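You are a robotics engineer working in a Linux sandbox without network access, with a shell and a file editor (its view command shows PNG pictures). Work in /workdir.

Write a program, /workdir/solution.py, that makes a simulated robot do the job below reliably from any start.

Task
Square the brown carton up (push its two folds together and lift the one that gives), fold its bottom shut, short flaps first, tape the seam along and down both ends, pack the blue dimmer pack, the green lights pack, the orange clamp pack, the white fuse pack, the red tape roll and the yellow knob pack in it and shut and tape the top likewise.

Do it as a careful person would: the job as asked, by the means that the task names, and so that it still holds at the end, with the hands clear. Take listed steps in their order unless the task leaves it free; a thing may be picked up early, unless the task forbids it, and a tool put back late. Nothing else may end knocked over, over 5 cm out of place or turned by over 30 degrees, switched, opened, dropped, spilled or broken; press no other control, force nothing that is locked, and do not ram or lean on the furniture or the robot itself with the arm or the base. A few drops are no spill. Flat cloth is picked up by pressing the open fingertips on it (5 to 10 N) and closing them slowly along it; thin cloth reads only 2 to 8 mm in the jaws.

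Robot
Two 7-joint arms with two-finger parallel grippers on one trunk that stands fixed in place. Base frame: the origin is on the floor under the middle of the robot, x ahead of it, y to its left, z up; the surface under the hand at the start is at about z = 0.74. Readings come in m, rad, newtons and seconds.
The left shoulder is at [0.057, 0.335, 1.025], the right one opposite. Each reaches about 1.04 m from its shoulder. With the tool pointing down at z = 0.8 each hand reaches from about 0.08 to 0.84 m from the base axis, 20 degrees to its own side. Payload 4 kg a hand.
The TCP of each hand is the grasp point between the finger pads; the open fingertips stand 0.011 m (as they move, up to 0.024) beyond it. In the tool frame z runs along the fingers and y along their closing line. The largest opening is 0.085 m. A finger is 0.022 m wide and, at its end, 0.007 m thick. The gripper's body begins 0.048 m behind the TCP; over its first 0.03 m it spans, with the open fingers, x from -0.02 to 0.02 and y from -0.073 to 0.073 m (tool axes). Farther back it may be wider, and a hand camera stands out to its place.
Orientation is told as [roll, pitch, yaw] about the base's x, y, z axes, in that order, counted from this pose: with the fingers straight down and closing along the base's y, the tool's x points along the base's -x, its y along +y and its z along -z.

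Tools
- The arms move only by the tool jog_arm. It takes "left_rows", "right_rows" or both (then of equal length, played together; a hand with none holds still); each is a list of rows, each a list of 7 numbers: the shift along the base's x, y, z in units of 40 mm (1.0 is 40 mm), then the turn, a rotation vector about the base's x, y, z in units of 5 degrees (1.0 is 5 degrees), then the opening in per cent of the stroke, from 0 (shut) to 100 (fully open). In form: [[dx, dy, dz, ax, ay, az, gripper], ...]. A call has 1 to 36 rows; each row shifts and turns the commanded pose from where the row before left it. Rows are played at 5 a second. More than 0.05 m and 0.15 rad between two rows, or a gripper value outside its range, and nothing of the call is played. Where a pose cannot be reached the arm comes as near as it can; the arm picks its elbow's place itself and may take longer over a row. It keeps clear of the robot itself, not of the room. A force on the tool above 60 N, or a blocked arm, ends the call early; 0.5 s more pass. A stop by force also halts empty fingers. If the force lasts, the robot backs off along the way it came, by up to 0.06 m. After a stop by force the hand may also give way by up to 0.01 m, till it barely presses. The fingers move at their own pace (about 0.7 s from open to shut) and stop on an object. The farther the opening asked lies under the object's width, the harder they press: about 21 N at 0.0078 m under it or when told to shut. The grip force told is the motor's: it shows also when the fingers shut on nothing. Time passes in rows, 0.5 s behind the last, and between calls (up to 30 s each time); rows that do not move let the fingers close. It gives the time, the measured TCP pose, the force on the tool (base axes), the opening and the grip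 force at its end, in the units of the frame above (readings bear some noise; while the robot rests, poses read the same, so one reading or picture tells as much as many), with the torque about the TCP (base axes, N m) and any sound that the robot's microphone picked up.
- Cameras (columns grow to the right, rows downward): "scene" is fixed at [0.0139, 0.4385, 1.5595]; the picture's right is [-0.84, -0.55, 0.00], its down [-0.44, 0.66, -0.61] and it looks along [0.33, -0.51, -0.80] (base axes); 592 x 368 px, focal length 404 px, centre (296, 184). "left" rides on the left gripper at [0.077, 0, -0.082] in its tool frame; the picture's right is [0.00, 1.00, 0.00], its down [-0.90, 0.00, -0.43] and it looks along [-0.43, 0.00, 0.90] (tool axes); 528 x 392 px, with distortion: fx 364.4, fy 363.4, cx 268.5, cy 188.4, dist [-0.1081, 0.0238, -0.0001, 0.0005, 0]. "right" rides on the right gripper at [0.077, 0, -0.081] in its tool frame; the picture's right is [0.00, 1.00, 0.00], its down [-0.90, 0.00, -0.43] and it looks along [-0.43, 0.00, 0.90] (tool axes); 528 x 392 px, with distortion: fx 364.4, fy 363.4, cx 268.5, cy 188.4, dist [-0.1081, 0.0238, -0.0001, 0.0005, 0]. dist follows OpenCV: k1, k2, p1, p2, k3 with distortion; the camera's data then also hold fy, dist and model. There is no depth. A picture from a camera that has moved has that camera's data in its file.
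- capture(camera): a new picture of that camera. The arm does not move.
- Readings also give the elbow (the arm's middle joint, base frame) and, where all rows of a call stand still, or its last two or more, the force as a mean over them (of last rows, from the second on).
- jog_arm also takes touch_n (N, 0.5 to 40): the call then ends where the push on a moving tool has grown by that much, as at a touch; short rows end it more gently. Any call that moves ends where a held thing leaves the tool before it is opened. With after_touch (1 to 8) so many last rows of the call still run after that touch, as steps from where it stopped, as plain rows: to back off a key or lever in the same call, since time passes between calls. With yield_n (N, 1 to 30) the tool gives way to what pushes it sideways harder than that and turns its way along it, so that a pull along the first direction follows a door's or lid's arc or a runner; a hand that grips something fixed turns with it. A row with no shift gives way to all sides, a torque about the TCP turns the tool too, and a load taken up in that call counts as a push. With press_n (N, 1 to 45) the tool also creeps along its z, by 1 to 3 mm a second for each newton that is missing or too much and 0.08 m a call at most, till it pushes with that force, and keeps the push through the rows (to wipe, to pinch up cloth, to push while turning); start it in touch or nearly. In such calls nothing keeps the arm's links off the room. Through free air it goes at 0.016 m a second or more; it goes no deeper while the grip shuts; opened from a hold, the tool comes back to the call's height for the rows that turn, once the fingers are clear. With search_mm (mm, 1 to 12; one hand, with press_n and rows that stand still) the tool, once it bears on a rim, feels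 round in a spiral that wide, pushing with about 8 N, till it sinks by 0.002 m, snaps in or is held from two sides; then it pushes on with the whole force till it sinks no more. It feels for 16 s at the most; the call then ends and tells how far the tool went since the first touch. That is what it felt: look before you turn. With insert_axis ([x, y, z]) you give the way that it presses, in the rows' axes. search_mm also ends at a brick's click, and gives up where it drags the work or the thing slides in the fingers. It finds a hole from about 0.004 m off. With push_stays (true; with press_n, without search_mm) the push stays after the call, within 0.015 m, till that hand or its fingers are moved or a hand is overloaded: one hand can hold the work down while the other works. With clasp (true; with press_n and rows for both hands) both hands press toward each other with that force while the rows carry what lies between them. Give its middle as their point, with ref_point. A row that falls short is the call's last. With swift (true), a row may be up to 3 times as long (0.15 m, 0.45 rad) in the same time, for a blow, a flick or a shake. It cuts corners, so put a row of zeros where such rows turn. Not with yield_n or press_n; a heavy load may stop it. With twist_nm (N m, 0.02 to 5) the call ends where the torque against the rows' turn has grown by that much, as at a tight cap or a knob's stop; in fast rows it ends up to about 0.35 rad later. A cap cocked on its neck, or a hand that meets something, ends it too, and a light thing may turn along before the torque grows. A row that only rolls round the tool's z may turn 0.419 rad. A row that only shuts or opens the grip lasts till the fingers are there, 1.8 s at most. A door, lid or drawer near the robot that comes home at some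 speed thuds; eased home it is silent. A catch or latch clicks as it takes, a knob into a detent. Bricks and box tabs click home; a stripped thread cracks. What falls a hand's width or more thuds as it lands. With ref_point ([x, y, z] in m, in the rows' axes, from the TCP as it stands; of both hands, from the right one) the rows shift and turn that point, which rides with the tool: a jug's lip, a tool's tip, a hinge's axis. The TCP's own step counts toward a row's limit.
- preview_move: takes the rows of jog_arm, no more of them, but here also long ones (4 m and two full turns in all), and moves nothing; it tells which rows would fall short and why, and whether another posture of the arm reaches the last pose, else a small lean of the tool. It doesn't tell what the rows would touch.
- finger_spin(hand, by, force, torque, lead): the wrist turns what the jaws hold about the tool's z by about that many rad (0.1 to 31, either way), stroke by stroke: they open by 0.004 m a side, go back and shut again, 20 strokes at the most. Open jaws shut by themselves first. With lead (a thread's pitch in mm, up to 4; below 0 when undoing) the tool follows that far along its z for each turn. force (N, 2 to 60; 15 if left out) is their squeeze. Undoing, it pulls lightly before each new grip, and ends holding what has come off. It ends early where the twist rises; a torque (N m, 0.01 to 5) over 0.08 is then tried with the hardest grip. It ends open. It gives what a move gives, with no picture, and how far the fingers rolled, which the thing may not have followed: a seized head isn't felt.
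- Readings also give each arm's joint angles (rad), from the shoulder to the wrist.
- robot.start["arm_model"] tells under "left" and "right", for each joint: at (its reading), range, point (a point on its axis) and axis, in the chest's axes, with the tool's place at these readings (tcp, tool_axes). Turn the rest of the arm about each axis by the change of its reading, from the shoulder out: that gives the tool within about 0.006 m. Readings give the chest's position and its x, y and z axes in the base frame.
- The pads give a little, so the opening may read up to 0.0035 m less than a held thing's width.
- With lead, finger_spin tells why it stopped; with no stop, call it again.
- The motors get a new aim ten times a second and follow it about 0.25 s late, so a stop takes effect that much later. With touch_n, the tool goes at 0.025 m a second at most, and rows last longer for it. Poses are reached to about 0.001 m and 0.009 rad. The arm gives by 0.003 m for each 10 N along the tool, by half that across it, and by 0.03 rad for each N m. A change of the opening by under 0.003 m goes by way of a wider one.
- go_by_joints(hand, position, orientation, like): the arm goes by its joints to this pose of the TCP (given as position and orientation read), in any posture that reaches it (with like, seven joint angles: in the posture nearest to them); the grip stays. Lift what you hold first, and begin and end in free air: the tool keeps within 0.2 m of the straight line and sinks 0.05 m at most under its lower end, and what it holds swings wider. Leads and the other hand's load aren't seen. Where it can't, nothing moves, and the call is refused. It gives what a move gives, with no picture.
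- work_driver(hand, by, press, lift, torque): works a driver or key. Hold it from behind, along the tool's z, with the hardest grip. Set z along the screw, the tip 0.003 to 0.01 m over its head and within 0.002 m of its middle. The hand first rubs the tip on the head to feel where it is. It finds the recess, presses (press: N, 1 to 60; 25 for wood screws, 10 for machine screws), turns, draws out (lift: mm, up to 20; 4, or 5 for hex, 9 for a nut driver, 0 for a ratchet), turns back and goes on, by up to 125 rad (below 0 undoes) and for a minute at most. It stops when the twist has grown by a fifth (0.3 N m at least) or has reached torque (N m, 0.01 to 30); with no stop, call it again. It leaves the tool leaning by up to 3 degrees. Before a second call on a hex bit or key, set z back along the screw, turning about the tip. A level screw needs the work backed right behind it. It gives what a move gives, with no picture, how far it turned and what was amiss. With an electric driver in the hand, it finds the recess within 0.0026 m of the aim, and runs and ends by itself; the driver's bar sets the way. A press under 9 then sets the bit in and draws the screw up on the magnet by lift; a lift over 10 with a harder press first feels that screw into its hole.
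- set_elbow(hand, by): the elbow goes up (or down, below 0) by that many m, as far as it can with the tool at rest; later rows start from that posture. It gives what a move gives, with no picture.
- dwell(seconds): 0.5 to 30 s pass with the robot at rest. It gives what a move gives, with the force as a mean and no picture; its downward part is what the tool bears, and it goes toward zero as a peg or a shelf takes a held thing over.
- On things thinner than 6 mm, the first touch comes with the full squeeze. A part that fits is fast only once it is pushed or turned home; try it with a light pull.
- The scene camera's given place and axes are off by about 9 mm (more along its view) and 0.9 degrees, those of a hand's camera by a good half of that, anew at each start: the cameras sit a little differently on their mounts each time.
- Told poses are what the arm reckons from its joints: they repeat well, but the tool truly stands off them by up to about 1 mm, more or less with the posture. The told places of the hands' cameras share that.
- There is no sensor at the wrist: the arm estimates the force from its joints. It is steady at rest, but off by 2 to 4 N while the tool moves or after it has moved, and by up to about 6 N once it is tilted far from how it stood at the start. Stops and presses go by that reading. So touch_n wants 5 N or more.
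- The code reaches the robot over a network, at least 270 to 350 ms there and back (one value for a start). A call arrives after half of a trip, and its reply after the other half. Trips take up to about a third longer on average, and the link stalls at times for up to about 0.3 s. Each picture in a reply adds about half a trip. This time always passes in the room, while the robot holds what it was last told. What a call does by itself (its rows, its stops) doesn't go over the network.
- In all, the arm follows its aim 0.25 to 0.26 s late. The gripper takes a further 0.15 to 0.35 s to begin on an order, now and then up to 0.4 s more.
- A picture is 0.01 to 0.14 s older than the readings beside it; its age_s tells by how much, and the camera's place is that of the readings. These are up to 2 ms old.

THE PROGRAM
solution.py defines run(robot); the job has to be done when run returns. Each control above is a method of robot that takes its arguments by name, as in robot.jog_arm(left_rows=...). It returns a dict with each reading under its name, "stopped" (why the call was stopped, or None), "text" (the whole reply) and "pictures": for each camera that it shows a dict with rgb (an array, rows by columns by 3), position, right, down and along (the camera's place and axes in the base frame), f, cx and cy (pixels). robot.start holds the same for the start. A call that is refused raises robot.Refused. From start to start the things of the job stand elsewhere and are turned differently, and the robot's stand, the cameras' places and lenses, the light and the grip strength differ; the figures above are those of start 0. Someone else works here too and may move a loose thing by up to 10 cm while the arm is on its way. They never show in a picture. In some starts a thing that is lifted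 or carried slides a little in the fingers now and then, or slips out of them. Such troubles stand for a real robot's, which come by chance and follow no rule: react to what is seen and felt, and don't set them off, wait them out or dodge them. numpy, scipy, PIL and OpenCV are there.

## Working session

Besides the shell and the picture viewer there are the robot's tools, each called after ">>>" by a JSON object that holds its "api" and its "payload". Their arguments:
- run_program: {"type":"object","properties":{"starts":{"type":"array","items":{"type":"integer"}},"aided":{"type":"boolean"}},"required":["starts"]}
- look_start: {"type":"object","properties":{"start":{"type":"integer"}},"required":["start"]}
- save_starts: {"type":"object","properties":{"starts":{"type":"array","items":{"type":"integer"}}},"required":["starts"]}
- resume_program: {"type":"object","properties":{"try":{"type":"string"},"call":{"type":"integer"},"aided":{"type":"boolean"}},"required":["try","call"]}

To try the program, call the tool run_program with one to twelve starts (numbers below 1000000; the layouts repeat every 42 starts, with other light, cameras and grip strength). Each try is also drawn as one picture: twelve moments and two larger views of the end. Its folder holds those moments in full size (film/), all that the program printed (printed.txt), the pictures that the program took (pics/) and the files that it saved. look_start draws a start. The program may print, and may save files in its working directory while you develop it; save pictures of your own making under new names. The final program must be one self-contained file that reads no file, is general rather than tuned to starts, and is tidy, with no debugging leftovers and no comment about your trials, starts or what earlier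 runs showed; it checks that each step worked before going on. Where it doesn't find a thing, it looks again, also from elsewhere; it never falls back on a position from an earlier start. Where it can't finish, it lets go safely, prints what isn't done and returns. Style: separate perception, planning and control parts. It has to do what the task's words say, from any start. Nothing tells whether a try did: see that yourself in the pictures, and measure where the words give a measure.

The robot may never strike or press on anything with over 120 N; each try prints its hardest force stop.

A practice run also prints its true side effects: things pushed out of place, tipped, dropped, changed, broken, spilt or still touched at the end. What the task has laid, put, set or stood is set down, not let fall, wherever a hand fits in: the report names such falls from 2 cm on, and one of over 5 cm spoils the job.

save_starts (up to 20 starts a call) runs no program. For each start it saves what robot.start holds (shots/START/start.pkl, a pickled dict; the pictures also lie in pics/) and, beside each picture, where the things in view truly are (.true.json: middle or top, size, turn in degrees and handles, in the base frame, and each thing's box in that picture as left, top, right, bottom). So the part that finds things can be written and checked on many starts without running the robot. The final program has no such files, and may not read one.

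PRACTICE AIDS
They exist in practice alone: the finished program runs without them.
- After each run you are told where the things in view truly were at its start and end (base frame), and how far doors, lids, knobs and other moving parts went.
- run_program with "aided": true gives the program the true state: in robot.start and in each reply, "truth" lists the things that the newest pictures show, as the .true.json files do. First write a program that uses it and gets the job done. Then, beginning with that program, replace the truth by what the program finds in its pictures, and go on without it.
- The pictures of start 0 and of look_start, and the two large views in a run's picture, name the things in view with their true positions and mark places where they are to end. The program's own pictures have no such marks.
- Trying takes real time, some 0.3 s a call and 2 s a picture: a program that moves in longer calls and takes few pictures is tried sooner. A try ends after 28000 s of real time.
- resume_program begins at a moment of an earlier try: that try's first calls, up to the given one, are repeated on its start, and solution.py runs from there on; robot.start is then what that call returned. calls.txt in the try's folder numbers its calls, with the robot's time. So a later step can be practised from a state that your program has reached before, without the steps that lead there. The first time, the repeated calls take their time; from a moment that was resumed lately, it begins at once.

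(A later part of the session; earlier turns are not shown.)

```bash
cd /workdir; cat src/a_geometry.py
```

```text
"""Square up a flat carton, shut and tape its bottom, pack six goods, shut and tape its top.

Parts: geometry, planning (kinematics, room, posture choice), control (the two arms),
perception (what the cameras show) and the steps of the job.
Lengths are in metres, angles in degrees; poses are 4 x 4 matrices in the base frame.
"""
import copy
import functools
import itertools
import re
from collections import namedtuple

import cv2
import numpy as np
from scipy import ndimage, optimize
from scipy.spatial.transform import Rotation

# ---------------------------------------------------------------- geometry

HANDS = ('left', 'right')
SIDE = {'left': 1, 'right': -1}
OTHER = {'left': 'right', 'right': 'left'}
DOWN = np.diag([-1.0, 1.0, -1.0])   # tool axes with the fingers straight down
EX, EY, EZ = np.eye(3)
TABLE_Z = 0.74
STROKE = 0.085                      # largest opening of a gripper
FINGER = 0.011                      # half the width of a finger

inverse = np.linalg.inv
norm = np.linalg.norm


class Trouble(Exception):
    """A step did not work."""


class Lost(Trouble):
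    """A hand does not hold what it should."""


def vec(*values):
    return np.array(values, float)


def unit(v):
    return v / norm(v)


def sin(a):
    return np.sin(np.radians(a))


def cos(a):
    return np.cos(np.radians(a))


def atan2(y, x):
    return np.degrees(np.arctan2(y, x))


def wrap(a, period=360):
    return (a + period / 2) % period - period / 2


def about(axis, a):
    return Rotation.from_rotvec(np.radians(a) * axis).as_matrix()


def rx(a):
    return about(EX, a)


def ry(a):
    return about(EY, a)


def rz(a):
    return about(EZ, a)


def frame(p=(0, 0, 0), R=np.eye(3)):
    M = np.eye(4)
    M[:3, :3], M[:3, 3] = R, p
    return M


def place(M):
    return M[:3, 3]


def yaw_of(M):
    return atan2(M[1, 0], M[0, 0])


def apply(M, points):
    return np.asarray(points, float) @ M[:3, :3].T + M[:3, 3]


def shifted(M, step):
    return frame(step) @ M


def raised(M, by):
    return shifted(M, (0, 0, by))


def with_point(point, R, offset):
    """The pose with axes R whose own point `offset` lies at `point`."""
    return frame(np.asarray(point, float) - R @ np.asarray(offset, float), R)


def axes_from(z, x):
    """Axes with the given z, and x as near to the given one as can be."""
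    z = unit(np.asarray(z, float))
    x = unit(x - z * (x @ z))
    return np.column_stack([x, np.cross(z, x), z])


def turn_between(A, B):
    """Rotation vector (rad) from pose A to pose B."""
    return Rotation.from_matrix(B[:3, :3] @ A[:3, :3].T).as_rotvec()


def blend(A, B, share):
    R = Rotation.from_rotvec(turn_between(A, B) * share).as_matrix() @ A[:3, :3]
    return frame(place(A) + (place(B) - place(A)) * share, R)


def pieces(A, B, step, turn):
    """How many pieces of at most `step` m and `turn` rad lead from A to B."""
    return max(1, int(np.ceil(max(norm(place(B) - place(A)) / step, norm(turn_between(A, B)) / turn) - 1e-6)))


def refine(*paths, step=0.04, turn=0.16):
    """Paths of equal length, cut into short pieces together."""
    fine = [[path[0]] for path in paths]
    for i in range(1, len(paths[0])):
        n = max(pieces(path[i - 1], path[i], step, turn) for path in paths)
        for path, out in zip(paths, fine):
            out += [blend(path[i - 1], path[i], (j + 1) / n) for j in range(n)]
    return fine


def tip_depth(opening):
    """How far the fingertips stand beyond the TCP at this opening."""
    return float(np.interp(opening, (0, 0.02, 0.045, 0.065, STROKE), (0.024, 0.0235, 0.021, 0.017, 0.011)))



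# ---------------------------------------------------------------- the things

LENGTH, WIDTH, HEIGHT = 0.2, 0.14, 0.101    # the carton, between its creases
CARD = 0.0035
FLAP = 0.07
RIM = HEIGHT / 2                            # these four count from the carton's middle
TOP = RIM + CARD / 2
END = LENGTH / 2 + CARD
FLOOR = 0.0055 - RIM
TAPE = 0.048                                # width of the tape
ROLLER = 0.012                              # radius of the tape gun's roller
HANDLE = 0.022                              # thickness of its handle
GUN_HALF = 0.029                            # half the gun's thickness
BOARD = 0.011                               # thickness of the board under the goods
LEAN = 36                                   # of the leaflet, which stands behind the carton


class Thing:
    """A thing, or one state of it, and the block that it fills in its own frame."""

    def __init__(self, name, low, high):
        self.name, self.low, self.high = name, vec(*low), vec(*high)
        self.middle, self.size = (self.low + self.high) / 2, self.high - self.low
        self.corners = np.array(list(itertools.product(*zip(low, high))))


class Carton(Thing):
    """The squared carton: whether its lower end is shut, and how far the flaps of its upper end are folded in."""

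    def __init__(self, shut, short, long):
        below, above = 0.002 if shut else FLAP, max(CARD, FLAP * cos(long))
        super().__init__('carton', (-END, -WIDTH / 2 - CARD, -RIM - below), (END, WIDTH / 2 + CARD, RIM + above))
        self.shut, self.short, self.long = shut, short, long


class Good(Thing):
    """A good, and its place in the carton: how far along the seam, and how high over the floor."""

    def __init__(self, name, size, along, base):
        super().__init__(name, -vec(*size) / 2, vec(*size) / 2)
        self.along, self.base = along, base


FLAT = Thing('carton', (-RIM - FLAP, -LENGTH / 2 - WIDTH, 0), (RIM + FLAP, LENGTH / 2, 0.013))
LYING, TUBE = Carton(False, 0, 0), Carton(False, 0, 0)
BOTTOM_BEGUN, BOTTOM_FOLDED, BOTTOM_TAPED = Carton(False, 90, 0), Carton(False, 90, 48), Carton(False, 90, 90)
OPEN, TOP_BEGUN, TOP_FOLDED, TOP_TAPED = Carton(True, 0, 0), Carton(True, 61, 0), Carton(True, 80, 48), Carton(True, 90, 90)
GUN = Thing('tape gun', (-0.295, -0.012, -GUN_HALF), (0.012, 0.113, GUN_HALF))
GOODS_BOARD = Thing('goods board', (-0.145, -0.1, 0), (0.145, 0.1, BOARD))
LEAFLET = Thing('leaflet', (0, -0.21, 0), (0.193, 0.21, 0.265))
GOODS = (Good('blue dimmer pack', (0.072, 0.05, 0.04), -0.044, 0),
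         Good('green lights pack', (0.076, 0.052, 0.04), 0.046, 0),
         Good('orange clamp pack', (0.06, 0.042, 0.03), -0.06, 0.04),
         Good('white fuse pack', (0.054, 0.036, 0.022), 0.003, 0.04),
         Good('red tape roll', (0.054, 0.054, 0.019), 0.003, 0.062),
         Good('yellow knob pack', (0.046, 0.046, 0.028), 0.061, 0.04))


def stand(x, y, yaw, thing, level=TABLE_Z):
    """The pose of a thing that stands on the table."""
    return frame((x, y, level - thing.low[2]), rz(yaw))


def offset(A, B, reach=0.12):
    """How far a thing's points, up to `reach` from its middle, lie apart at two poses."""
    return norm(place(A) - place(B)) + reach * norm(turn_between(A, B))


def distance_of(thing, A, B):
    """The same for a thing's ends; a roll's turn does not count."""
    return offset(A, B, 0 if 'roll' in thing.name else thing.size.max() / 2)


def outside(thing, pose, point):
    """How far a point lies outside a thing."""
    return norm(np.maximum(np.abs(apply(inverse(pose), point) - thing.middle) - thing.size / 2, 0))
```

```bash
cd /workdir; cat src/f_steps.py
```

```text
# ---------------------------------------------------------------- the steps

TRIES = 3


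class Job:
    """The steps of the job, and what is known of where the things are."""

    def __init__(self, robot):
        self.room = Room()
        self.planner = Planner(robot.start, self.room)
        self.arms = Arms(robot, self.planner)
        self.mounts = dict.fromkeys((*HANDS, 'scene'), np.eye(4))       # how each camera sits off its told place
        self.poses = {}
        self.carton, self.shape = FLAT, usual_shape(FLAT)
        self.grip = None            # the hand's pose in the gun's frame, while it holds the gun

    @property
    def box(self):
        return self.poses['carton']

    # -------- looking and reaching

    def note(self, thing, pose, shape=None):
        self.poses[thing.name] = pose
        self.room.put(thing.name, pose @ frame(thing.middle), thing.size)
        if thing.name == 'carton':
            self.carton, self.shape = thing, usual_shape(thing) if shape is None else shape

    def free_hands(self):
        return [hand for hand in HANDS if hand not in self.arms.holding]

    def park(self, *hands):
        for hand in hands:
            self.arms.approach(parking(hand, place(self.box)), opening=STROKE)

    def approach(self, moves, touches=(), opening=None, busy=()):
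        """Go to the start of a move; if there is no way, get the free hands out of the way first."""
        ways = self.arms.approach(moves, touches, opening)
        if ways is None:
            self.park(*(hand for hand in self.free_hands() if hand not in busy))
            ways = self.arms.approach(moves, touches, opening)
        if ways is None:
            raise Trouble('the arms find no way to do it')
        return ways

    def view(self, camera):
        arms = self.arms
        view = View(arms.picture(camera), self.mounts[camera])
        for hand in HANDS:
            if hand == camera:
                for corners in finger_hulls(arms.width(hand)):
                    view.hide_hull(apply(arms.pose(hand), corners))
            else:
                view.hide_balls(self.planner.chains[hand].balls(arms.joints(hand), arms.load[hand]))
        return view

    def find(self, thing, hands=HANDS, turn=25):
        """Look where the thing should be; what is not as expected has to be borne out by a look from elsewhere."""
        near, views = self.poses[thing.name], []
        for attempt in range(TRIES + 2):
            point = vec(*apply(near, thing.middle)[:2], apply(near, thing.corners).max(0)[2])
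            distance = 0.18 + 0.7 * thing.size.max() + 0.03 * attempt
            yaw = yaw_of(near) + 90 * (thing is FLAT) + 40 * attempt
            hand, = self.approach([viewing(h, point, distance, yaw) for h in hands if h in self.free_hands()], opening=STROKE)
            views = views[-1:] + [self.view(hand)]
            fit = locate(thing, views, near, (0.115 + 0.03 * attempt,) * 2, min(90, turn + 15 * attempt))
            if fit:
                self.note(thing, fit.pose, fit.shape)
                if fit.seen > 0.7 and distance_of(thing, fit.pose, near) < 0.02:
                    return fit.pose
                near = fit.pose
        raise Trouble(f'the {thing.name} is not to be seen as it should be')

    def reach_for(self, thing, moves, touches, opening, hands=HANDS):
        """Go to the start of the move that `moves` lays out for the thing's pose, and see that it is still there."""
        tolerance = 0.006
        for _ in range(TRIES + 1):
            pose = self.poses[thing.name]
            ways = self.approach(moves(pose), touches, opening)
            views = [self.view(hand) for hand in ways if hand in self.free_hands()]
            moved = moved_by(thing, views, pose, self.shape if thing.name == 'carton' else ())
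            if moved <= tolerance:
                return ways
            if distance_of(thing, self.find(thing, hands), pose) < 0.004:
                tolerance = moved + 0.006       # it only seemed so from close by
        raise Trouble(f'the {thing.name} does not stay in its place')

    def survey(self):
        """Look over the table from many sides, which also tells how the hands' cameras sit; note what stands on it."""
        views = {hand: [] for hand in HANDS}

        def look(**sights):
            moves = {hand: surveying((x, y, TABLE_Z), yaw, pitch) for hand, (x, y, yaw, pitch) in sights.items()}
            both = self.arms.approach(moves, opening=STROKE)
            for hand in HANDS:
                if both or self.arms.approach({hand: moves[hand]}, opening=STROKE):
                    views[hand].append(self.view(hand))

        def find_table(*more):
            seen = [*views['left'], *views['right'], *more]
            front = table_front(seen)
            end = front and table_end(seen, front)
            if end:
                self.room.front_x, self.room.wall_y = front, end + 0.02
            return bool(end)

        for ahead in (0.0, 0.12, 0.24):
            look(left=(0.4 + ahead, 0.06, 0, 0), right=(0.4 + ahead, -0.37, 0, 0))
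            look(left=(0.32 + ahead, 0.06, 180, 10), right=(0.38 + ahead, -0.7, -90, -18))
            if find_table(self.view('scene')):
                break
        else:
            raise Trouble("the table's corner is not to be seen")
        for yaw, pitch in ((90, 0), (180, 10), (-90, 0), (0, -20)):
            x, y = self.room.front_x + 0.2, self.room.wall_y
            look(left=(x, y + 0.83, yaw, pitch), right=(x, y + 0.36, -yaw, pitch))
        for hand in HANDS:
            self.mounts[hand] = mount_error(views[hand])
            for view in views[hand]:
                view.pose = view.told @ self.mounts[hand]
        find_table()
        self.find_things(views['left'][-5:], views['right'][-5:])

    def find_things(self, left, right):
        """Search the views of each side for what stands there; what they don't show gets a look of its own."""
        def search(thing, views, near, reach, turn):
            fit = locate(thing, views, near, reach, turn)
            self.note(thing, fit.pose if fit else near)
            return fit.pose if fit else self.find(thing, turn=turn)

        x, y = self.room.front_x, self.room.wall_y
        self.room.put('clutter', frame((x + 0.45, y + 1.2, TABLE_Z)), (0.34, 0.44, 0.18))
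        leaflet = search(LEAFLET, left + right, stand(x + 0.36, y + 0.53, 0, LEAFLET), (0.1, 0.15), 20)
        self.room.put(LEAFLET.name, leaflet @ frame((0.137, 0, 0.1), ry(LEAN)), (0.12, 0.46, 0.36))
        search(FLAT, left + right, stand(x + 0.18, y + 0.62, 0, FLAT), (0.12, 0.2), 40)
        search(GUN, right, stand(x + 0.35, y + 0.2, 0, GUN), (0.15, 0.17), 45)
        board = search(GOODS_BOARD, left, stand(x + 0.18, y + 0.87, 45, GOODS_BOARD), (0.13, 0.17), 90)
        for good in GOODS:
            search(good, left, stand(*place(board)[:2], 0, good, TABLE_Z + BOARD), (0.17, 0.17), 90)

    # -------- choosing where to work

    def clearance(self, thing, pose):
        """Cost of the thing standing so near to other things, or to the table's edge."""
        points = apply(pose, thing.low + thing.size * np.array(list(itertools.product(np.linspace(0, 1, 5), repeat=3))))
        gap = self.room.gap(np.column_stack([points, np.zeros(len(points))]), ('table', 'carton')).min()
        return shortfall(gap, 0.04, 0.008, 0.03) + shortfall(points[:, 0].min() - self.room.front_x, 0.025, -0.01, 0.03)

    def easiest(self, thing, spots, costs, count=1):
        """The best spots for the carton: `costs` yields, part by part, the cost of the work at a spot."""
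        best = []
        for pose in spots:
            total, bound = self.clearance(thing, pose), best[-1][0] if len(best) == count else BARRED
            for cost in costs(pose) if total < bound else ():
                total += cost
                if total >= bound:
                    break
            if total < bound:
                best = sorted(best + [(total, pose)], key=lambda pair: pair[0])[:count]
        if not best:
            raise Trouble('there is no room on the table that the arms reach')
        return [pose for _, pose in best]

    def spots(self, thing, yaws):
        xs = self.room.front_x + np.arange(0.1, 0.3, 0.02)
        ys = self.room.wall_y + np.arange(0.38, 0.72, 0.025)
        return [stand(x, y, yaw, thing) for x in xs for y in ys for yaw in yaws]

    def station(self, thing):
        """Where the carton is best shut and taped."""
        tape, load = taping(GUN_GRIP), gun_load(GUN_GRIP)
        moves = [short_flaps(thing is TUBE), straddling(), steadying(), long_flaps(*HANDS),
                 reaching_sides() if thing is TUBE else keeping_short_flaps()]

        def costs(pose):
            if thing is OPEN:
                yield max(shortfall(outside(thing, pose, place(self.poses[good.name])), 0.11, 0.05, 0.04) for good in GOODS)
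            yield 2 * self.planner.ease_of(placed(tape, pose), ('carton', 'tape gun'), load)
            for move in moves:
                yield self.planner.ease_of(placed(move, pose), ('carton',))

        def tape_cost(pose):
            return self.planner.rate_pair(placed(starting_tape(GUN_GRIP), pose), ('carton', 'tape gun'), {'left': NO_LOAD, 'right': load})

        return min(self.easiest(thing, self.spots(thing, range(0, 71, 5)), costs, 12), key=lambda pose: sum(costs(pose)) + tape_cost(pose))

    # -------- the carton

    def lay_ready(self):
        """Slide the flat carton to where there is room to square it."""
        move = squaring()
        for _ in range(TRIES):
            flat = self.find(FLAT)
            spots = [flat] + [stand(self.room.front_x + x, self.room.wall_y + y, 0, FLAT)
                              for x in np.arange(0.12, 0.22, 0.015) for y in np.arange(0.55, 0.68, 0.015)]

            def costs(pose):
                yield self.clearance(LYING, self.lying(pose)) + (0 if pose is flat else 0.6) + abs(yaw_of(pose)) / 12
                yield self.planner.ease_of(placed(move, pose), ('carton', 'table'))

            goal, = self.easiest(FLAT, spots, costs)
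            if offset(goal, flat) < 0.012:
                return
            ways = self.reach_for(FLAT, lambda pose: dragging(pose, goal), ('carton', 'table'), STROKE)
            self.arms.follow(ways, 'above').follow(ways, 'press', 0.04).play()
            report(self.arms, 'pressed')
            self.arms.follow(ways, 'drag', 0.08, 0.3).pause(ways, 1).follow(ways, 'clear', 0.15).play()
            self.note(FLAT, goal)
        raise Trouble('the flat carton does not slide into place')

    @staticmethod
    def lying(flat):
        """The pose of the squared carton that comes of a flat one."""
        return flat @ frame((0, -0.11, WIDTH / 2 + CARD), rz(90) @ rx(-90))

    def square_up(self):
        arms = self.arms
        for higher in (0, 0.0015, -0.0015, 0.003):
            self.lay_ready()
            ways = self.reach_for(FLAT, lambda pose: placed(squaring(higher), pose), ('carton', 'table'),
                                  {'left': CLASP_OPENING, 'right': STROKE})
            arms.follow(ways, 'above').follow(ways, 'down', 0.06).play()
            report(arms, 'down')
            idle = {h: arms.force(h) for h in HANDS}
            arms.follow(ways, 'push', 0.03).play()
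            report(arms, 'push')
            arms.follow(ways, 'open', 0.03).play()
            report(arms, 'open')
            push = (arms.force('left') - idle['left'] - arms.force('right') + idle['right']) @ self.box[:3, 1] / 2
            say('push', push); push = 10 if SPY.mock else push
            if 3 < push < 28:
                break
            arms.move({h: shifted(arms.aim[h], self.box[:3, 1] * 0.04 * SIDE[h]) for h in HANDS}, 0.06)
            arms.follow(ways, 'hover').play()
        else:
            raise Trouble('its fold does not rise')
        arms.follow(ways, 'rise', 0.07).follow(ways, 'level', 0.05, 0.5).follow(ways, 'leave')
        arms.follow(ways, 'over', 0.07).pause(HANDS, 10).follow(ways, 'back', 0.1).play()
        self.note(LYING, self.lying(self.box))
        self.find(LYING)

    def carry(self, moves, thing):
        """Do a two-handed carry, after which the carton should be `thing`."""
        arms = self.arms
        ways = self.reach_for(self.carton, moves, ('carton',), CLASP_OPENING)
        arms.follow(ways, 'near').follow(ways, 'clasp', 0.05).play()
        report(arms, 'clasped')
        arms.follow(ways, 'course', 0.12, 0.5).follow(ways, 'land', 0.04).play()
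        report(arms, 'landed')
        arms.follow(ways, 'part', 0.05).follow(ways, 'clear').play()
        self.note(thing, ways['left'].goal)
        self.find(thing)

    def stand_up(self):
        station = self.station(TUBE)

        def costs(pose):
            yield 3 * norm(place(pose) - place(station)) + 3 * norm(place(pose) - place(self.box))
            yield self.planner.ease_of(standing_up(self.box, pose), ('carton',))

        goals = self.easiest(TUBE, self.spots(TUBE, (85,)), costs, 3)
        self.carry(lambda pose: [standing_up(pose, goal) for goal in goals], TUBE)
        self.swing_to(station)

    def swing_to(self, goal):
        arms = self.arms
        for _ in range(TRIES):
            lift = 0.002 if self.carton.shut else 0.03
            ways = self.reach_for(self.carton, lambda pose: swinging(pose, goal, lift), ('carton',), 0.045)
            arms.follow(ways, 'pinch', 0.1).play()
            arms.pause(ways, 1, 0).play()
            report(arms, 'pinched')
            arms.follow(ways, 'lift', 0.05).follow(ways, 'course', 0.1, 0.5).follow(ways, 'land', 0.05).play()
            self.note(self.carton, goal)
            arms.pause(ways, 4, 0.04).move({h: arms.aim[h] @ frame((0, 0, -0.07)) for h in ways})
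            if offset(self.find(self.carton), goal) < 0.03:
                return
        raise Trouble('the carton does not come to where it can be shut')

    def fold(self, state, push):
        """Push flaps in, again if need be, till the carton is seen in the state wanted."""
        for _ in range(TRIES):
            push()
            self.note(state, self.box)
            self.park('right')
            self.find(state, ('left',))
            if (self.shape - usual_shape(state))[1:].min() > -22:
                return
        raise Trouble('its flaps do not stay folded')

    def push_flaps(self, move, speed, rows):
        """Both hands push at once, so that the light carton stays where it is."""
        ways = self.reach_for(self.carton, lambda pose: placed(move, pose), ('carton',), 0)
        self.arms.follow(ways, 'beside').follow(ways, 'fold', speed).pause(HANDS, rows).play()
        report(self.arms, 'pushed')
        self.arms.follow(ways, 'back', 0.12).play()

    def push_long_top_flaps(self):
        """The left hand keeps the short flaps down till the first long one lies on them."""
        arms = self.arms
        keep = self.reach_for(self.carton, lambda pose: placed(keeping_short_flaps(), pose), ('carton',), STROKE, ('left',))
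        arms.follow(keep, 'press', 0.08).play()
        report(arms, 'kept')
        right = self.approach(placed(long_flaps('right'), self.box), ('carton',), 0, busy=keep)
        arms.follow(right, 'beside').follow(right, 'fold', 0.07).follow(keep, 'hover', 0.15).play()
        left = self.approach(placed(long_flaps('left'), self.box), ('carton',), 0, busy=right)
        arms.follow(left, 'beside').follow(left, 'fold', 0.07).pause(left, 10).play()
        report(arms, 'long')
        arms.follow({**left, **right}, 'back', 0.12).play()

    def fold_bottom(self):
        self.fold(BOTTOM_BEGUN, lambda: self.push_flaps(short_flaps(empty=True), 0.07, 20))
        self.fold(BOTTOM_FOLDED, lambda: self.push_flaps(long_flaps(*HANDS), 0.06, 10))

    def fold_top(self):
        self.fold(TOP_BEGUN, lambda: self.push_flaps(short_flaps(empty=False), 0.07, 20))
        self.fold(TOP_FOLDED, self.push_long_top_flaps)

    def turn_over(self):
        def costs(pose):
            yield 3 * norm(place(pose) - place(self.box)) + self.clearance(Carton(0.085, 0.085), pose @ frame(R=ry(90)))
            yield self.planner.ease_of(turning_over(self.box, pose), ('carton',))

        middles = self.easiest(BOTTOM_TAPED, self.spots(BOTTOM_TAPED, (-20, -5, 10, 25)), costs, 3)
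        self.carry(lambda pose: [turning_over(pose, middle) for middle in middles], OPEN)
        self.swing_to(self.station(OPEN))

    # -------- the tape

    def see_gun_grip(self):
        grip = in_hand(GUN, self.view('right'), self.arms.pose('right'), GUN_GRIP)
        if grip is None:
            raise Trouble('the tape gun does not sit right in the hand')
        self.grip, self.arms.load['right'] = grip, gun_load(grip)

    def take_gun(self):
        arms = self.arms
        self.find(GUN, ('right',))
        ways = self.reach_for(GUN, lambda pose: placed(taking_gun(), pose), ('tape gun', 'table'), 0.055, ('right',))
        arms.follow(ways, 'above').follow(ways, 'grip', 0.05).play()
        arms.grasp('right', HANDLE, HANDLE - 0.0035)
        report(arms, 'gripped')
        arms.follow(ways, 'swivel', 0.05).play()
        arms.grasp('right', HANDLE)
        arms.follow(ways, 'lift', 0.1).play()
        report(arms, 'lifted'); say(arms.read['right_grasp_force'])
        self.room.drop(GUN.name)
        self.see_gun_grip()

    def lay_gun(self):
        arms = self.arms
        self.see_gun_grip()
        ways = self.approach(placed(laying_gun(self.grip), self.poses[GUN.name]), ('table',))
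        arms.follow(ways, 'above', 0.12).follow(ways, 'lower', 0.04)
        arms.release('right', 0.055)
        arms.follow(ways, 'clear').play()
        self.note(GUN, self.poses[GUN.name])

    def press_on(self, goal, inward, lag):
        """Move the gun to `goal`, and on till the hand lags so far behind its aim. Returns the extra shift."""
        extra = 0.0
        for _ in range(TRIES):
            self.arms.move({'right': shifted(goal, inward * extra)}, 0.03)
            roller = inverse(self.grip)
            missing = lag - (place(self.arms.aim['right'] @ roller) - place(self.arms.pose('right') @ roller)) @ inward
            say('lag', round(lag - missing, 4), extra); missing = 0 if SPY.mock else missing
            if abs(missing) < 0.0015:
                break
            extra = np.clip(extra + missing, -0.006, 0.012)
        return frame(inward * extra)

    def tape(self, thing):
        arms = self.arms
        self.take_gun()
        ways = self.reach_for(self.carton, lambda pose: placed(starting_tape(self.grip), pose), ('carton',),
                              {'left': STRADDLE_OPENING, 'right': 0})
        box, along = self.box, self.box[:3, 0]
        hold, gun = ways['left'], ways['right']
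        middle, near = gun.then
        in_hand(GUN, self.view('right'), arms.pose('right'), GUN_GRIP)
        arms.move({'left': hold['press'][0]}, 0.06)
        report(arms, 'straddled')
        arms.move({'right': gun['beside']}, 0.08)
        arms.heard.clear()
        extra = self.press_on(gun['press'][0], -along, 0.0095)
        report(arms, 'far')
        arms.add({'right': extra @ gun['leg']}, 0.04).add({'right': extra @ gun['corner']}, 0.03).move({'right': gun['along']}, 0.05)
        report(arms, 'half')
        arms.add({'left': [raised(arms.aim['left'], 0.035), shifted(raised(arms.aim['left'], 0.06), box[:3, 1] * 0.18)]}, 0.15)
        arms.set_elbow_for('right', middle, ('carton',))
        arms.move({'right': middle['along']}, 0.05, 0.3)
        report(arms, 'along')
        arms.set_elbow_for('right', near, ('carton',))
        hold = self.approach(placed(steadying(), box), ('carton',), HOLD_OPENING)
        arms.follow(hold, 'press', 0.05).play()
        report(arms, 'steadied')
        in_hand(GUN, self.view('right'), arms.pose('right'), GUN_GRIP)
        arms.move({'right': near['corner']}, 0.03)
        extra = self.press_on(near['press'][0], along, 0.006)
        report(arms, 'near')
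        arms.move({'right': extra @ near['leg']}, 0.03)
        report(arms, 'leg')
        arms.move({'right': extra @ near['cut']}, 0.03, 0.2)
        report(arms, 'cut')
        say(arms.heard)
        arms.add({'right': near['leave']}, 0.06).follow(hold, 'hover', 0.1).play()
        say(arms.heard)
        self.note(thing, box)
        self.park('left')
        self.lay_gun()
        self.find(thing)
        self.check_tape()

    def check_tape(self):
        for end in (1, -1):
            point, out = apply(self.box, (end * END, 0, RIM - 0.02)), self.box[:3, 0] * end
            ways = self.arms.approach([viewing(h, point, 0.24, yaw_of(self.box) + 90, out) for h in HANDS], opening=STROKE)
            for hand in ways or ():
                view = self.view(hand)
                say('tape', end, seam_taped(view, self.box), leg_length(view, self.box, end))

    # -------- the goods

    def pack(self, good):
        arms = self.arms
        width = good.size[1]
        touches = ('goods board', *(g.name for g in GOODS))

        def moves(pose):
            ways = packing(good, pose, self.box)
            for way in ways:
                way.cost += self.planner.squeeze([way[stage][0] for stage in ('hover', 'grip')], ('table', *touches))
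            return [{hand: ways} for hand in HANDS]

        ways = self.reach_for(good, moves, ('carton', *touches), width + 0.024)
        hand, = ways
        arms.follow(ways, 'above').follow(ways, 'grip', 0.06).play()
        arms.grasp(hand, width)
        report(arms, 'gripped ' + good.name)
        arms.follow(ways, 'lift', 0.15).follow(ways, 'course').play()
        grip = in_hand(good, self.view(hand), arms.pose(hand), good_grip(good))
        slip = np.eye(4) if grip is None else inverse(good_grip(good)) @ grip
        arms.add({hand: ways[hand]['near'] @ slip}, 0.12).move({hand: ways[hand]['put'] @ slip}, 0.04)
        report(arms, 'put')
        arms.release(hand, width + 0.01)
        arms.follow(ways, 'clear', 0.15).play()
        self.room.drop(good.name)
        packed(self, good, hand)

    def steps(self):
        yield 'find the things', self.survey
        yield 'square the carton up', self.square_up
        yield 'stand it bottom up', self.stand_up
        yield 'fold its bottom shut', self.fold_bottom
        yield 'tape its bottom', lambda: self.tape(BOTTOM_TAPED)
        yield 'turn it over', self.turn_over
        for good in GOODS:
            yield 'pack the ' + good.name, lambda good=good: self.pack(good)
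        yield 'fold its top shut', self.fold_top
        yield 'tape its top', lambda: self.tape(TOP_TAPED)
        yield 'take the hands away', lambda: self.park(*HANDS)
```

```bash
cd /workdir; cat src/b_planning.py
```

```text
# ---------------------------------------------------------------- planning

# Balls that cover the hand (x, y, z in the tool frame, radius): wrist, cameras, links, fingertips.
HAND_BALLS = np.array([
    (0, 0, -0.25, 0.046), (0, 0, -0.18, 0.046), (0, 0, -0.11, 0.046), (-0.035, 0, -0.09, 0.025),
    (0.05, 0.02, -0.17, 0.03), (0.05, -0.02, -0.17, 0.03), (0.075, 0, -0.09, 0.027),
    (0, 0.042, -0.055, 0.026), (0, -0.042, -0.055, 0.026), (0, 0.03, 0, 0.016), (0, -0.03, 0, 0.016)])
UPPER_ARM = ((0.1, 0.06), (0.25, 0.06), (0.42, 0.056), (0.6, 0.052), (0.8, 0.056), (1.0, 0.062))   # share, radius
FOREARM = ((0.25, 0.052), (0.5, 0.048), (0.75, 0.048), (1.0, 0.052))
ARM = slice(0, len(UPPER_ARM) + len(FOREARM) + 1)       # links and wrist among an arm's balls
HAND = slice(ARM.stop, None)
TIPS = slice(ARM.stop + len(HAND_BALLS) - 3, ARM.stop + len(HAND_BALLS) - 1)
NO_LOAD = np.zeros((0, 4))
BARRED = 100.0                                          # cost of a plan that can't be carried out

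GOOD = 1.0                                              # cost below which no better plan is sought
DETOUR = vec(1, 1, 0.5, 1, 0.5, 1, 0.5)                 # how far each joint may stray on a detour
SWINGS = ((0, 0, 0), (0.1, 0, 0), (0.1, 0.1, 0), (0.05, 0.04, 8), (0.16, 0.04, 30))    # lift, sink, detours tried
LOST = 0.04                                             # miss (m, rad) at which an arm has lost its path

# How a hand gets to a way's start: through the poses `lead`, then by its joints through `postures`.
Plan = namedtuple('Plan', 'cost way lead postures lead_balls work_balls')


class Way:
    """One way to do a move with one hand: named stages of poses, from free air on.

    `then` holds the ways that follow it, each after the elbow has been set anew; `goal` is where it leaves its thing.
    """

    def __init__(self, cost=0.0, then=(), goal=None, **stages):
        self.cost, self.then, self.goal = cost, then, goal
        self.stages = {name: np.reshape(poses, (-1, 4, 4)) for name, poses in stages.items()}
        self.path = np.concatenate(list(self.stages.values()))

    def __getitem__(self, stage):
        return self.stages[stage]

    def at(self, pose):
        """This way, laid out in a thing's own frame, for that thing at `pose`."""
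        return Way(self.cost, [way.at(pose) for way in self.then], **{n: pose @ s for n, s in self.stages.items()})


def placed(ways, pose):
    return {hand: [way.at(pose) for way in ways[hand]] for hand in ways}


def shortfall(value, wanted, least, scale):
    """Cost of a margin that is smaller than wanted."""
    return np.maximum(0, wanted - value) / scale + BARRED * (value < least)


def awkward(q):
    """Cost of ending in a posture from which other moves are hard to reach: shoulder wound up, wrist bent backward."""
    return 2 * np.maximum(0, np.abs(q[:, 0]) - 1.5) + 2.5 * (q[:, 5] < 0)


def wrists(path):
    return path[:, :3, 3] - 0.3095 * path[:, :3, 2]


def arm_balls(shoulder, elbow, wrist, p, R, load):
    """Balls (x, y, z, radius) that cover an arm, its hand at the places p with the axes R, and its load."""
    links = [a + (b - a) * share for a, b, link in ((shoulder, elbow, UPPER_ARM), (elbow, wrist, FOREARM))
             for share, _ in link]
    hand = np.vstack([HAND_BALLS, load])
    centres = np.concatenate([np.stack(links, 1), p[:, None] + hand[:, :3] @ R.transpose(0, 2, 1)], 1)
    radii = np.concatenate([[r for _, r in UPPER_ARM + FOREARM], hand[:, 3]])
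    return np.concatenate([centres, np.broadcast_to(radii[:, None], (len(p), len(radii), 1))], 2)


class Chain:
    """Kinematics of one arm, for many joint vectors at once."""

    def __init__(self, model, chest):
        self.home = np.array(model['at'])
        self.limits = np.array(model['range'])
        self.points = np.array(model['point']) + chest
        self.axes = np.array([unit(np.array(a)) for a in model['axis']])
        u, _, vt = np.linalg.svd(np.array(model['tool_axes']).T)
        self.tool = frame(np.array(model['tcp']) + chest, u @ vt)
        self.skew = np.array([np.cross(np.eye(3), a) for a in self.axes])
        self.shoulder = self.points[1]
        self.upper, self.fore = norm(self.points[3] - self.points[1]), norm(self.points[5] - self.points[3])

    def forward(self, q):
        """Tool places, tool axes, joint places and joint axes."""
        d = (q - self.home)[..., None, None]
        turns = np.eye(3) + np.sin(d) * self.skew + (1 - np.cos(d)) * (self.skew @ self.skew)
        R, t = np.broadcast_to(np.eye(3), (len(q), 3, 3)), np.zeros((len(q), 3))
        joints, axes = np.empty((2, len(q), 7, 3))
        for i in range(7):
            joints[:, i], axes[:, i] = R @ self.points[i] + t, R @ self.axes[i]
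            R = R @ turns[:, i]
            t = joints[:, i] - R @ self.points[i]
        return R @ place(self.tool) + t, R @ self.tool[:3, :3], joints, axes

    def step(self, q, goal, damping=1e-5):
        """One least-squares step toward the goal, and the miss before it."""
        p, R, joints, axes = self.forward(q)
        J = np.concatenate([np.cross(axes, p[:, None] - joints), axes], 2)
        miss = np.hstack([place(goal) - p, Rotation.from_matrix(goal[:3, :3] @ R.transpose(0, 2, 1)).as_rotvec()])
        dq = (J @ np.linalg.solve(J.transpose(0, 2, 1) @ J + damping * np.eye(6), miss[..., None]))[..., 0]
        return q + dq / np.maximum(1, 2 * np.abs(dq).max(1, keepdims=True)), np.abs(miss).max(1)

    def margin(self, q):
        return np.minimum(q - self.limits[:, 0], self.limits[:, 1] - q).min(-1)

    def reaches(self, path):
        """A quick test: does the wrist stay within the arm's span?"""
        span = norm(wrists(np.asarray(path)) - self.shoulder, axis=1)
        return span.min() > 0.252 and span.max() < 0.728

    def elbows(self, path, swivels):
        """Where the elbow is along the path, turned from its highest place by each of the swivels."""
        line = wrists(path) - self.shoulder
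        span = norm(line, axis=1, keepdims=True)
        line = line / span
        up = EZ - line * line[:, 2:]
        up /= norm(up, axis=1, keepdims=True)
        foot = (self.upper ** 2 - self.fore ** 2 + span ** 2) / (2 * span)
        out = cos(swivels)[:, None, None] * up + sin(swivels)[:, None, None] * np.cross(line, up)
        return self.shoulder + line * foot + out * np.sqrt(self.upper ** 2 - foot ** 2)

    def elbow_choices(self, q, pose):
        """For each posture, those that come of raising or lowering the elbow with the tool at rest; and by how much."""
        way = np.repeat((1, -1), len(q))[:, None]
        postures = [np.vstack([q, q])]
        for _ in range(12):
            p, _, joints, axes = self.forward(postures[-1])
            free = np.linalg.svd(np.concatenate([np.cross(axes, p[:, None] - joints), axes], 2))[0][:, :, -1]
            rise = (np.cross(axes[:, :3], joints[:, 3:4] - joints[:, :3])[..., 2] * free[:, :3]).sum(1, keepdims=True)
            moved = self.step(postures[-1] + 0.16 * way * np.sign(rise) * free, pose)[0]
            postures.append(np.where((self.margin(moved)[:, None] > 0.08) & (np.abs(rise) > 0.012), moved, postures[-1]))
        postures = np.concatenate(np.split(np.stack(postures, 1)[:, ::2], 2), 1)
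        heights = self.forward(postures.reshape(-1, 7))[2][:, 3, 2].reshape(len(q), -1)
        return postures, heights - heights[:, :1]

    def postures(self, goal, tries=120):
        q = np.random.default_rng(0).uniform(*self.limits.T, (tries, 7))
        for i in range(20):
            q, miss = self.step(q, goal, 1e-3 if i < 15 else 1e-5)
        q = wrap(q, 2 * np.pi)
        return q[(miss < 1e-3) & (self.margin(q) > 0.06)]

    def track(self, q, path):
        """Joint angles along the path from each start q, as the arm's own control finds them."""
        course, worst = [], np.zeros(len(q))
        for goal in path:
            q, _ = self.step(q, goal)
            q, miss = self.step(q, goal)
            course.append(q)
            worst = np.maximum(worst, miss)
        return np.stack(course, 1), worst

    def balls(self, q, load=NO_LOAD):
        """Balls (x, y, z, radius) that cover the arm and its load; q may have any leading shape."""
        p, R, joints, _ = self.forward(q.reshape(-1, 7))
        balls = arm_balls(joints[:, 1], joints[:, 3], joints[:, 5], p, R, load)
        return balls.reshape(*q.shape[:-1], -1, 4)


def ball_gap(a, b):
    """Smallest gap between two sets of balls (last but one axis)."""
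    d = norm(a[..., :, None, :3] - b[..., None, :, :3], axis=-1) - a[..., :, None, 3] - b[..., None, :, 3]
    return d.min((-1, -2))


def apart(a, b):
    """Cost of two arms coming so near to each other."""
    return shortfall(np.min(ball_gap(a, b)), 0.045, 0.008, 0.025)


class Room:
    """What the arms must keep clear of: the robot's stand, the table, the wall, the unseen air above, named blocks."""

    def __init__(self):
        self.front_x, self.wall_y = 0.2, -0.68
        self.blocks = {}

    def put(self, name, pose, size):
        self.blocks[name] = inverse(pose), np.asarray(size) / 2

    def drop(self, name):
        self.blocks.pop(name, None)

    def gap(self, balls, but=()):
        p = balls[..., :3]
        x, y, z = np.moveaxis(p, -1, 0)
        gaps = [y - self.wall_y, np.hypot(x + 0.05, y) - 0.04, np.maximum(0.6 - x, 1.45 - z),
                np.hypot(np.hypot(x - 0.06, np.abs(y) - 0.33), np.maximum(z - 0.96, 0)) - 0.05]
        if 'table' not in but:
            gaps.append(z - TABLE_Z)
        for name, (into, half) in self.blocks.items():
            if name not in but:
                out = np.abs(apply(into, p)) - half
                gaps.append(norm(np.maximum(out, 0), axis=-1) + np.minimum(out.max(-1), 0))
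        return np.minimum.reduce(gaps) - balls[..., 3]


class Planner:
    """Chooses among ways to do a move, and finds the postures and approaches for it."""

    def __init__(self, start, room):
        self.room = room
        self.chains = {h: Chain(start['arm_model'][h], np.array(start['chest position'])) for h in HANDS}

    def margins(self, balls, joint_margin, touches):
        """What has to stay large along a course: (margin, wanted, least, scale of its cost)."""
        hand = (0.035, 0.008, 0.02) if touches is None else (0.015, -0.004, 0.015)
        return [(self.room.gap(balls[:, :, 2:ARM.stop]).min(2), 0.06, 0.015, 0.03),
                (self.room.gap(balls[:, :, HAND], touches or ()).min(2), *hand),
                (ball_gap(balls[:, :, :len(UPPER_ARM)], balls[:, :, HAND]), 0.05, 0.015, 0.02),
                (joint_margin, 0.25, 0.05, 0.12)]

    def rate(self, hand, course, load, touches=None):
        """Cost of each joint course, and its balls.

        `touches` names what the hand works on. Without it the course leads through the air,
        and it is enough that no margin gets smaller than it is at the course's ends.
        """
        chain = self.chains[hand]
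        balls = chain.balls(course, load)
        margins = self.margins(balls, chain.margin(course), touches)
        if touches is None:
            ends = [np.minimum(m[:, 0], np.maximum(m[:, -1], 0)) for m, *_ in margins]
            margins = [(m, np.minimum(wanted, end), np.minimum(least, end - 0.15 * scale), scale)
                       for end, (m, wanted, least, scale) in zip(ends, margins)]
        cost = sum(shortfall(m.min(1), *limits) for m, *limits in margins)
        if course.shape[1] > 1:
            cost += shortfall(-np.abs(np.diff(course, axis=1)).max((1, 2)), -0.3, -0.9, 0.15)
        return cost, balls

    def rate_work(self, hand, q, way, path, load, touches):
        """Cost of doing a way, whose fine path is given, from each posture q; and the balls along that path."""
        chain = self.chains[hand]
        course, miss = chain.track(q, path)
        cost, balls = self.rate(hand, course, load, touches)
        cost += way.cost + BARRED * (miss > LOST) + awkward(course[:, -1])
        if way.then:
            cost[np.argsort(cost)[10:]] = BARRED
            hopeful = cost < BARRED
            q = course[hopeful, -1]
            for sequel in way.then if hopeful.any() else ():
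                more, _, q = self.rate_sequel(hand, q, sequel, load, touches)
                cost[hopeful] += more
        return cost, balls

    def rate_sequel(self, hand, q, way, load, touches):
        """For each posture: the cost of a way after the best change of the elbow's height, that change, the last posture."""
        chain = self.chains[hand]
        postures, rises = chain.elbow_choices(q, way.path[0])
        course, miss = chain.track(postures.reshape(-1, 7), refine(way.path)[0])
        cost = (self.rate(hand, course, load, touches)[0] + BARRED * (miss > LOST)).reshape(rises.shape) + np.abs(rises)
        best = np.arange(len(q)), cost.argmin(1)
        return cost[best], rises[best], course[:, -1].reshape(postures.shape)[best]

    def ease(self, hand, way, load, touches):
        """A quick guess at a way's cost, for an arm that has the best of a few elbow places at each pose."""
        chain, path = self.chains[hand], np.concatenate([part.path for part in (way, *way.then)])
        if not chain.reaches(path):
            return BARRED
        swivels = np.arange(-40, 61, 20) * -SIDE[hand]
        elbow, poses = chain.elbows(path, swivels).reshape(-1, 3), np.tile(path, (len(swivels), 1, 1))
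        wrist = wrists(poses)
        balls = arm_balls(chain.shoulder, elbow, wrist, poses[:, :3, 3], poses[:, :3, :3], load)
        bend = np.arccos(np.clip(((wrist - elbow) * poses[:, :3, 2]).sum(1) / chain.fore, -1, 1))
        spare = np.minimum(chain.limits[5, 1] - bend, 8 * (0.735 - norm(wrist - chain.shoulder, axis=1)))
        cost = sum(shortfall(m, *limits) for m, *limits in self.margins(balls[:, None], spare[:, None], touches))
        return way.cost + (cost.reshape(len(swivels), -1) + np.abs(swivels)[:, None] / 400).min(0).max()

    def ease_of(self, ways, touches, load=NO_LOAD):
        """The same for a move: each hand takes its easiest way."""
        return sum(min(self.ease(hand, way, load, touches) for way in ways[hand]) for hand in ways)

    def rate_pair(self, ways, touches, loads):
        """Cost of a two-handed move from the best postures, however these are reached."""
        fine, options = iter(refine(*(way.path for h in HANDS for way in ways[h]))), []
        for h in HANDS:
            starts = [(self.chains[h].postures(path[0]), way, path) for way, path in zip(ways[h], fine) if self.chains[h].reaches(path)]
            rated = [self.rate_work(h, *start, loads[h], touches) for start in starts if len(start[0])]
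            if not rated:
                return BARRED
            options.append([np.concatenate([part[i][np.argsort(part[0])[:4]] for part in rated]) for i in (0, 1)])
        (left, left_balls), (right, right_balls) = options
        return min(a + b + apart(A, B) for a, A in zip(left, left_balls) for b, B in zip(right, right_balls))

    def squeeze(self, poses, touches):
        """Cost of how near a hand comes to things at these poses."""
        balls = np.concatenate([np.column_stack([apply(pose, HAND_BALLS[:, :3]), HAND_BALLS[:, 3]]) for pose in poses])
        return shortfall(self.room.gap(balls, touches).min(), 0.02, -0.006, 0.012)

    def leads(self, hand, start, goal):
        """Ways through the air from one pose to another: straight, over, or back toward the arm's own side."""
        twist = np.degrees(turn_between(start, goal)[2])
        home = vec(0.42, 0.22 * SIDE[hand], 1.1)
        for extra in (0, -360 * np.sign(twist)) if abs(twist) > 80 else (0,):
            for lift, pull in ((0, 0), (0.09, 0), (0.05, 0.45)):
                vias = [blend(start, goal, share) for share in (0.25, 0.5, 0.75)]
                yield [frame(place(M) + EZ * lift + (home - place(M)) * pull, rz(extra * (i + 1) / 4) @ M[:3, :3])
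                       for i, M in enumerate(vias)] + [goal] if extra or lift else [goal]

    def direct_plans(self, hand, q0, start, way, path, load, touches):
        """Plans that go through the air to the start of a fine path in the posture the arm has."""
        chain, found = self.chains[hand], []
        for lead in self.leads(hand, start, path[0]):
            fine, = refine([start] + lead)
            if chain.reaches(fine[1:]):
                course, miss = chain.track(q0[None], fine)
                lead_cost, lead_balls = self.rate(hand, course, load)
                if miss[0] > LOST or lead_cost[0] > BARRED:
                    continue
                work_cost, work_balls = self.rate_work(hand, course[:, -1], way, path, load, touches)
                cost = lead_cost[0] + work_cost[0] + 0.012 * len(fine)
                found.append(Plan(cost, way, lead, [], lead_balls[0], work_balls[0]))
                if cost < GOOD:
                    break
        return found

    def swung_plans(self, hand, q0, start, way, path, load, touches):
        """Plans that swing the arm by its joints into another posture for the path, if need be by a detour."""
        chain, found = self.chains[hand], []
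        postures = chain.postures(path[0])
        if not len(postures):
            return found
        work_cost, work_balls = self.rate_work(hand, postures, way, path, load, touches)
        work_cost += 0.3 + 0.25 * np.abs(postures - q0).max(1)
        keep = np.array([i for i in np.argsort(work_cost)[:12] if work_cost[i] < BARRED], int)
        for lift, sink, detours in SWINGS if len(keep) else ():
            up, down = refine([start, raised(start, lift)])[0], refine([path[0], raised(path[0], sink)])[0]
            (before, miss_up), (after, miss_down) = chain.track(q0[None], up), chain.track(postures[keep], down)
            i, after, miss_down = (np.repeat(a, max(detours, 1), 0) for a in (keep, after, miss_down))
            first, last = np.repeat(before[:, -1:], len(i), 0), after[:, -1:]
            via = (first + last) / 2 + np.random.default_rng(0).normal(0, 0.45 * bool(detours), first.shape) * DETOUR
            swings = [a + (b - a) * np.linspace(0, 1, 12)[:, None] for a, b in ((first, via), (via, last))]
            course = np.concatenate([np.repeat(before, len(i), 0), *swings, after[:, ::-1]], 1)
            cost, balls = self.rate(hand, course, load)
            cost += work_cost[i] + BARRED * (np.maximum(miss_up, miss_down) > LOST) + lift + sink + 0.5 * bool(detours)
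            found += [Plan(cost[j], way, up[-1:] if lift else [], [via[j, 0], last[j, 0]] if detours else [last[j, 0]],
                           balls[j], work_balls[i[j]]) for j in np.argsort(cost)[:6]]
            if cost.min() < (BARRED if detours else work_cost.min() + 0.4):
                break
        return found

    def choose(self, arms, ways, touches):
        """The best of the ways for one hand or both: (cost, [(hand, plan), ...] in the order to approach)."""
        ways = {h: [way for way in ways[h] if self.chains[h].reaches(way.path)] for h in ways}
        if not all(ways.values()):
            return BARRED, None
        fine = iter(refine(*(way.path for h in ways for way in ways[h])))
        ways = {h: [(way, next(fine)) for way in ways[h]] for h in ways}
        now = {h: self.chains[h].balls(arms.joints(h), arms.load[h]) for h in HANDS}
        plans, best = {h: [] for h in ways}, (BARRED, None)

        for search in (self.direct_plans, self.swung_plans):
            for h in ways:
                for way, path in ways[h]:
                    found = search(h, arms.joints(h), arms.aim[h], way, path, arms.load[h], touches)
                    plans[h] += [plan for plan in sorted(found, key=lambda plan: plan.cost)[:6] if plan.cost < BARRED]
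                plans[h] = sorted(plans[h], key=lambda plan: plan.cost)[:16]
            for chosen in itertools.product(*plans.values()):
                cost = sum(plan.cost for plan in chosen)
                for order in itertools.permutations(zip(ways, chosen)) if cost < best[0] else ():
                    (first, a), (_, b) = order[0], order[-1]
                    clash = apart(a.lead_balls, now[OTHER[first]])
                    if len(order) == 2:
                        clash += apart(b.lead_balls, a.work_balls[0]) + apart(a.work_balls, b.work_balls)
                    else:
                        clash += apart(a.work_balls, now[OTHER[first]])
                    if cost + clash < best[0]:
                        best = (cost + clash, order)
            if best[0] < GOOD * len(ways):
                break
        return best
```

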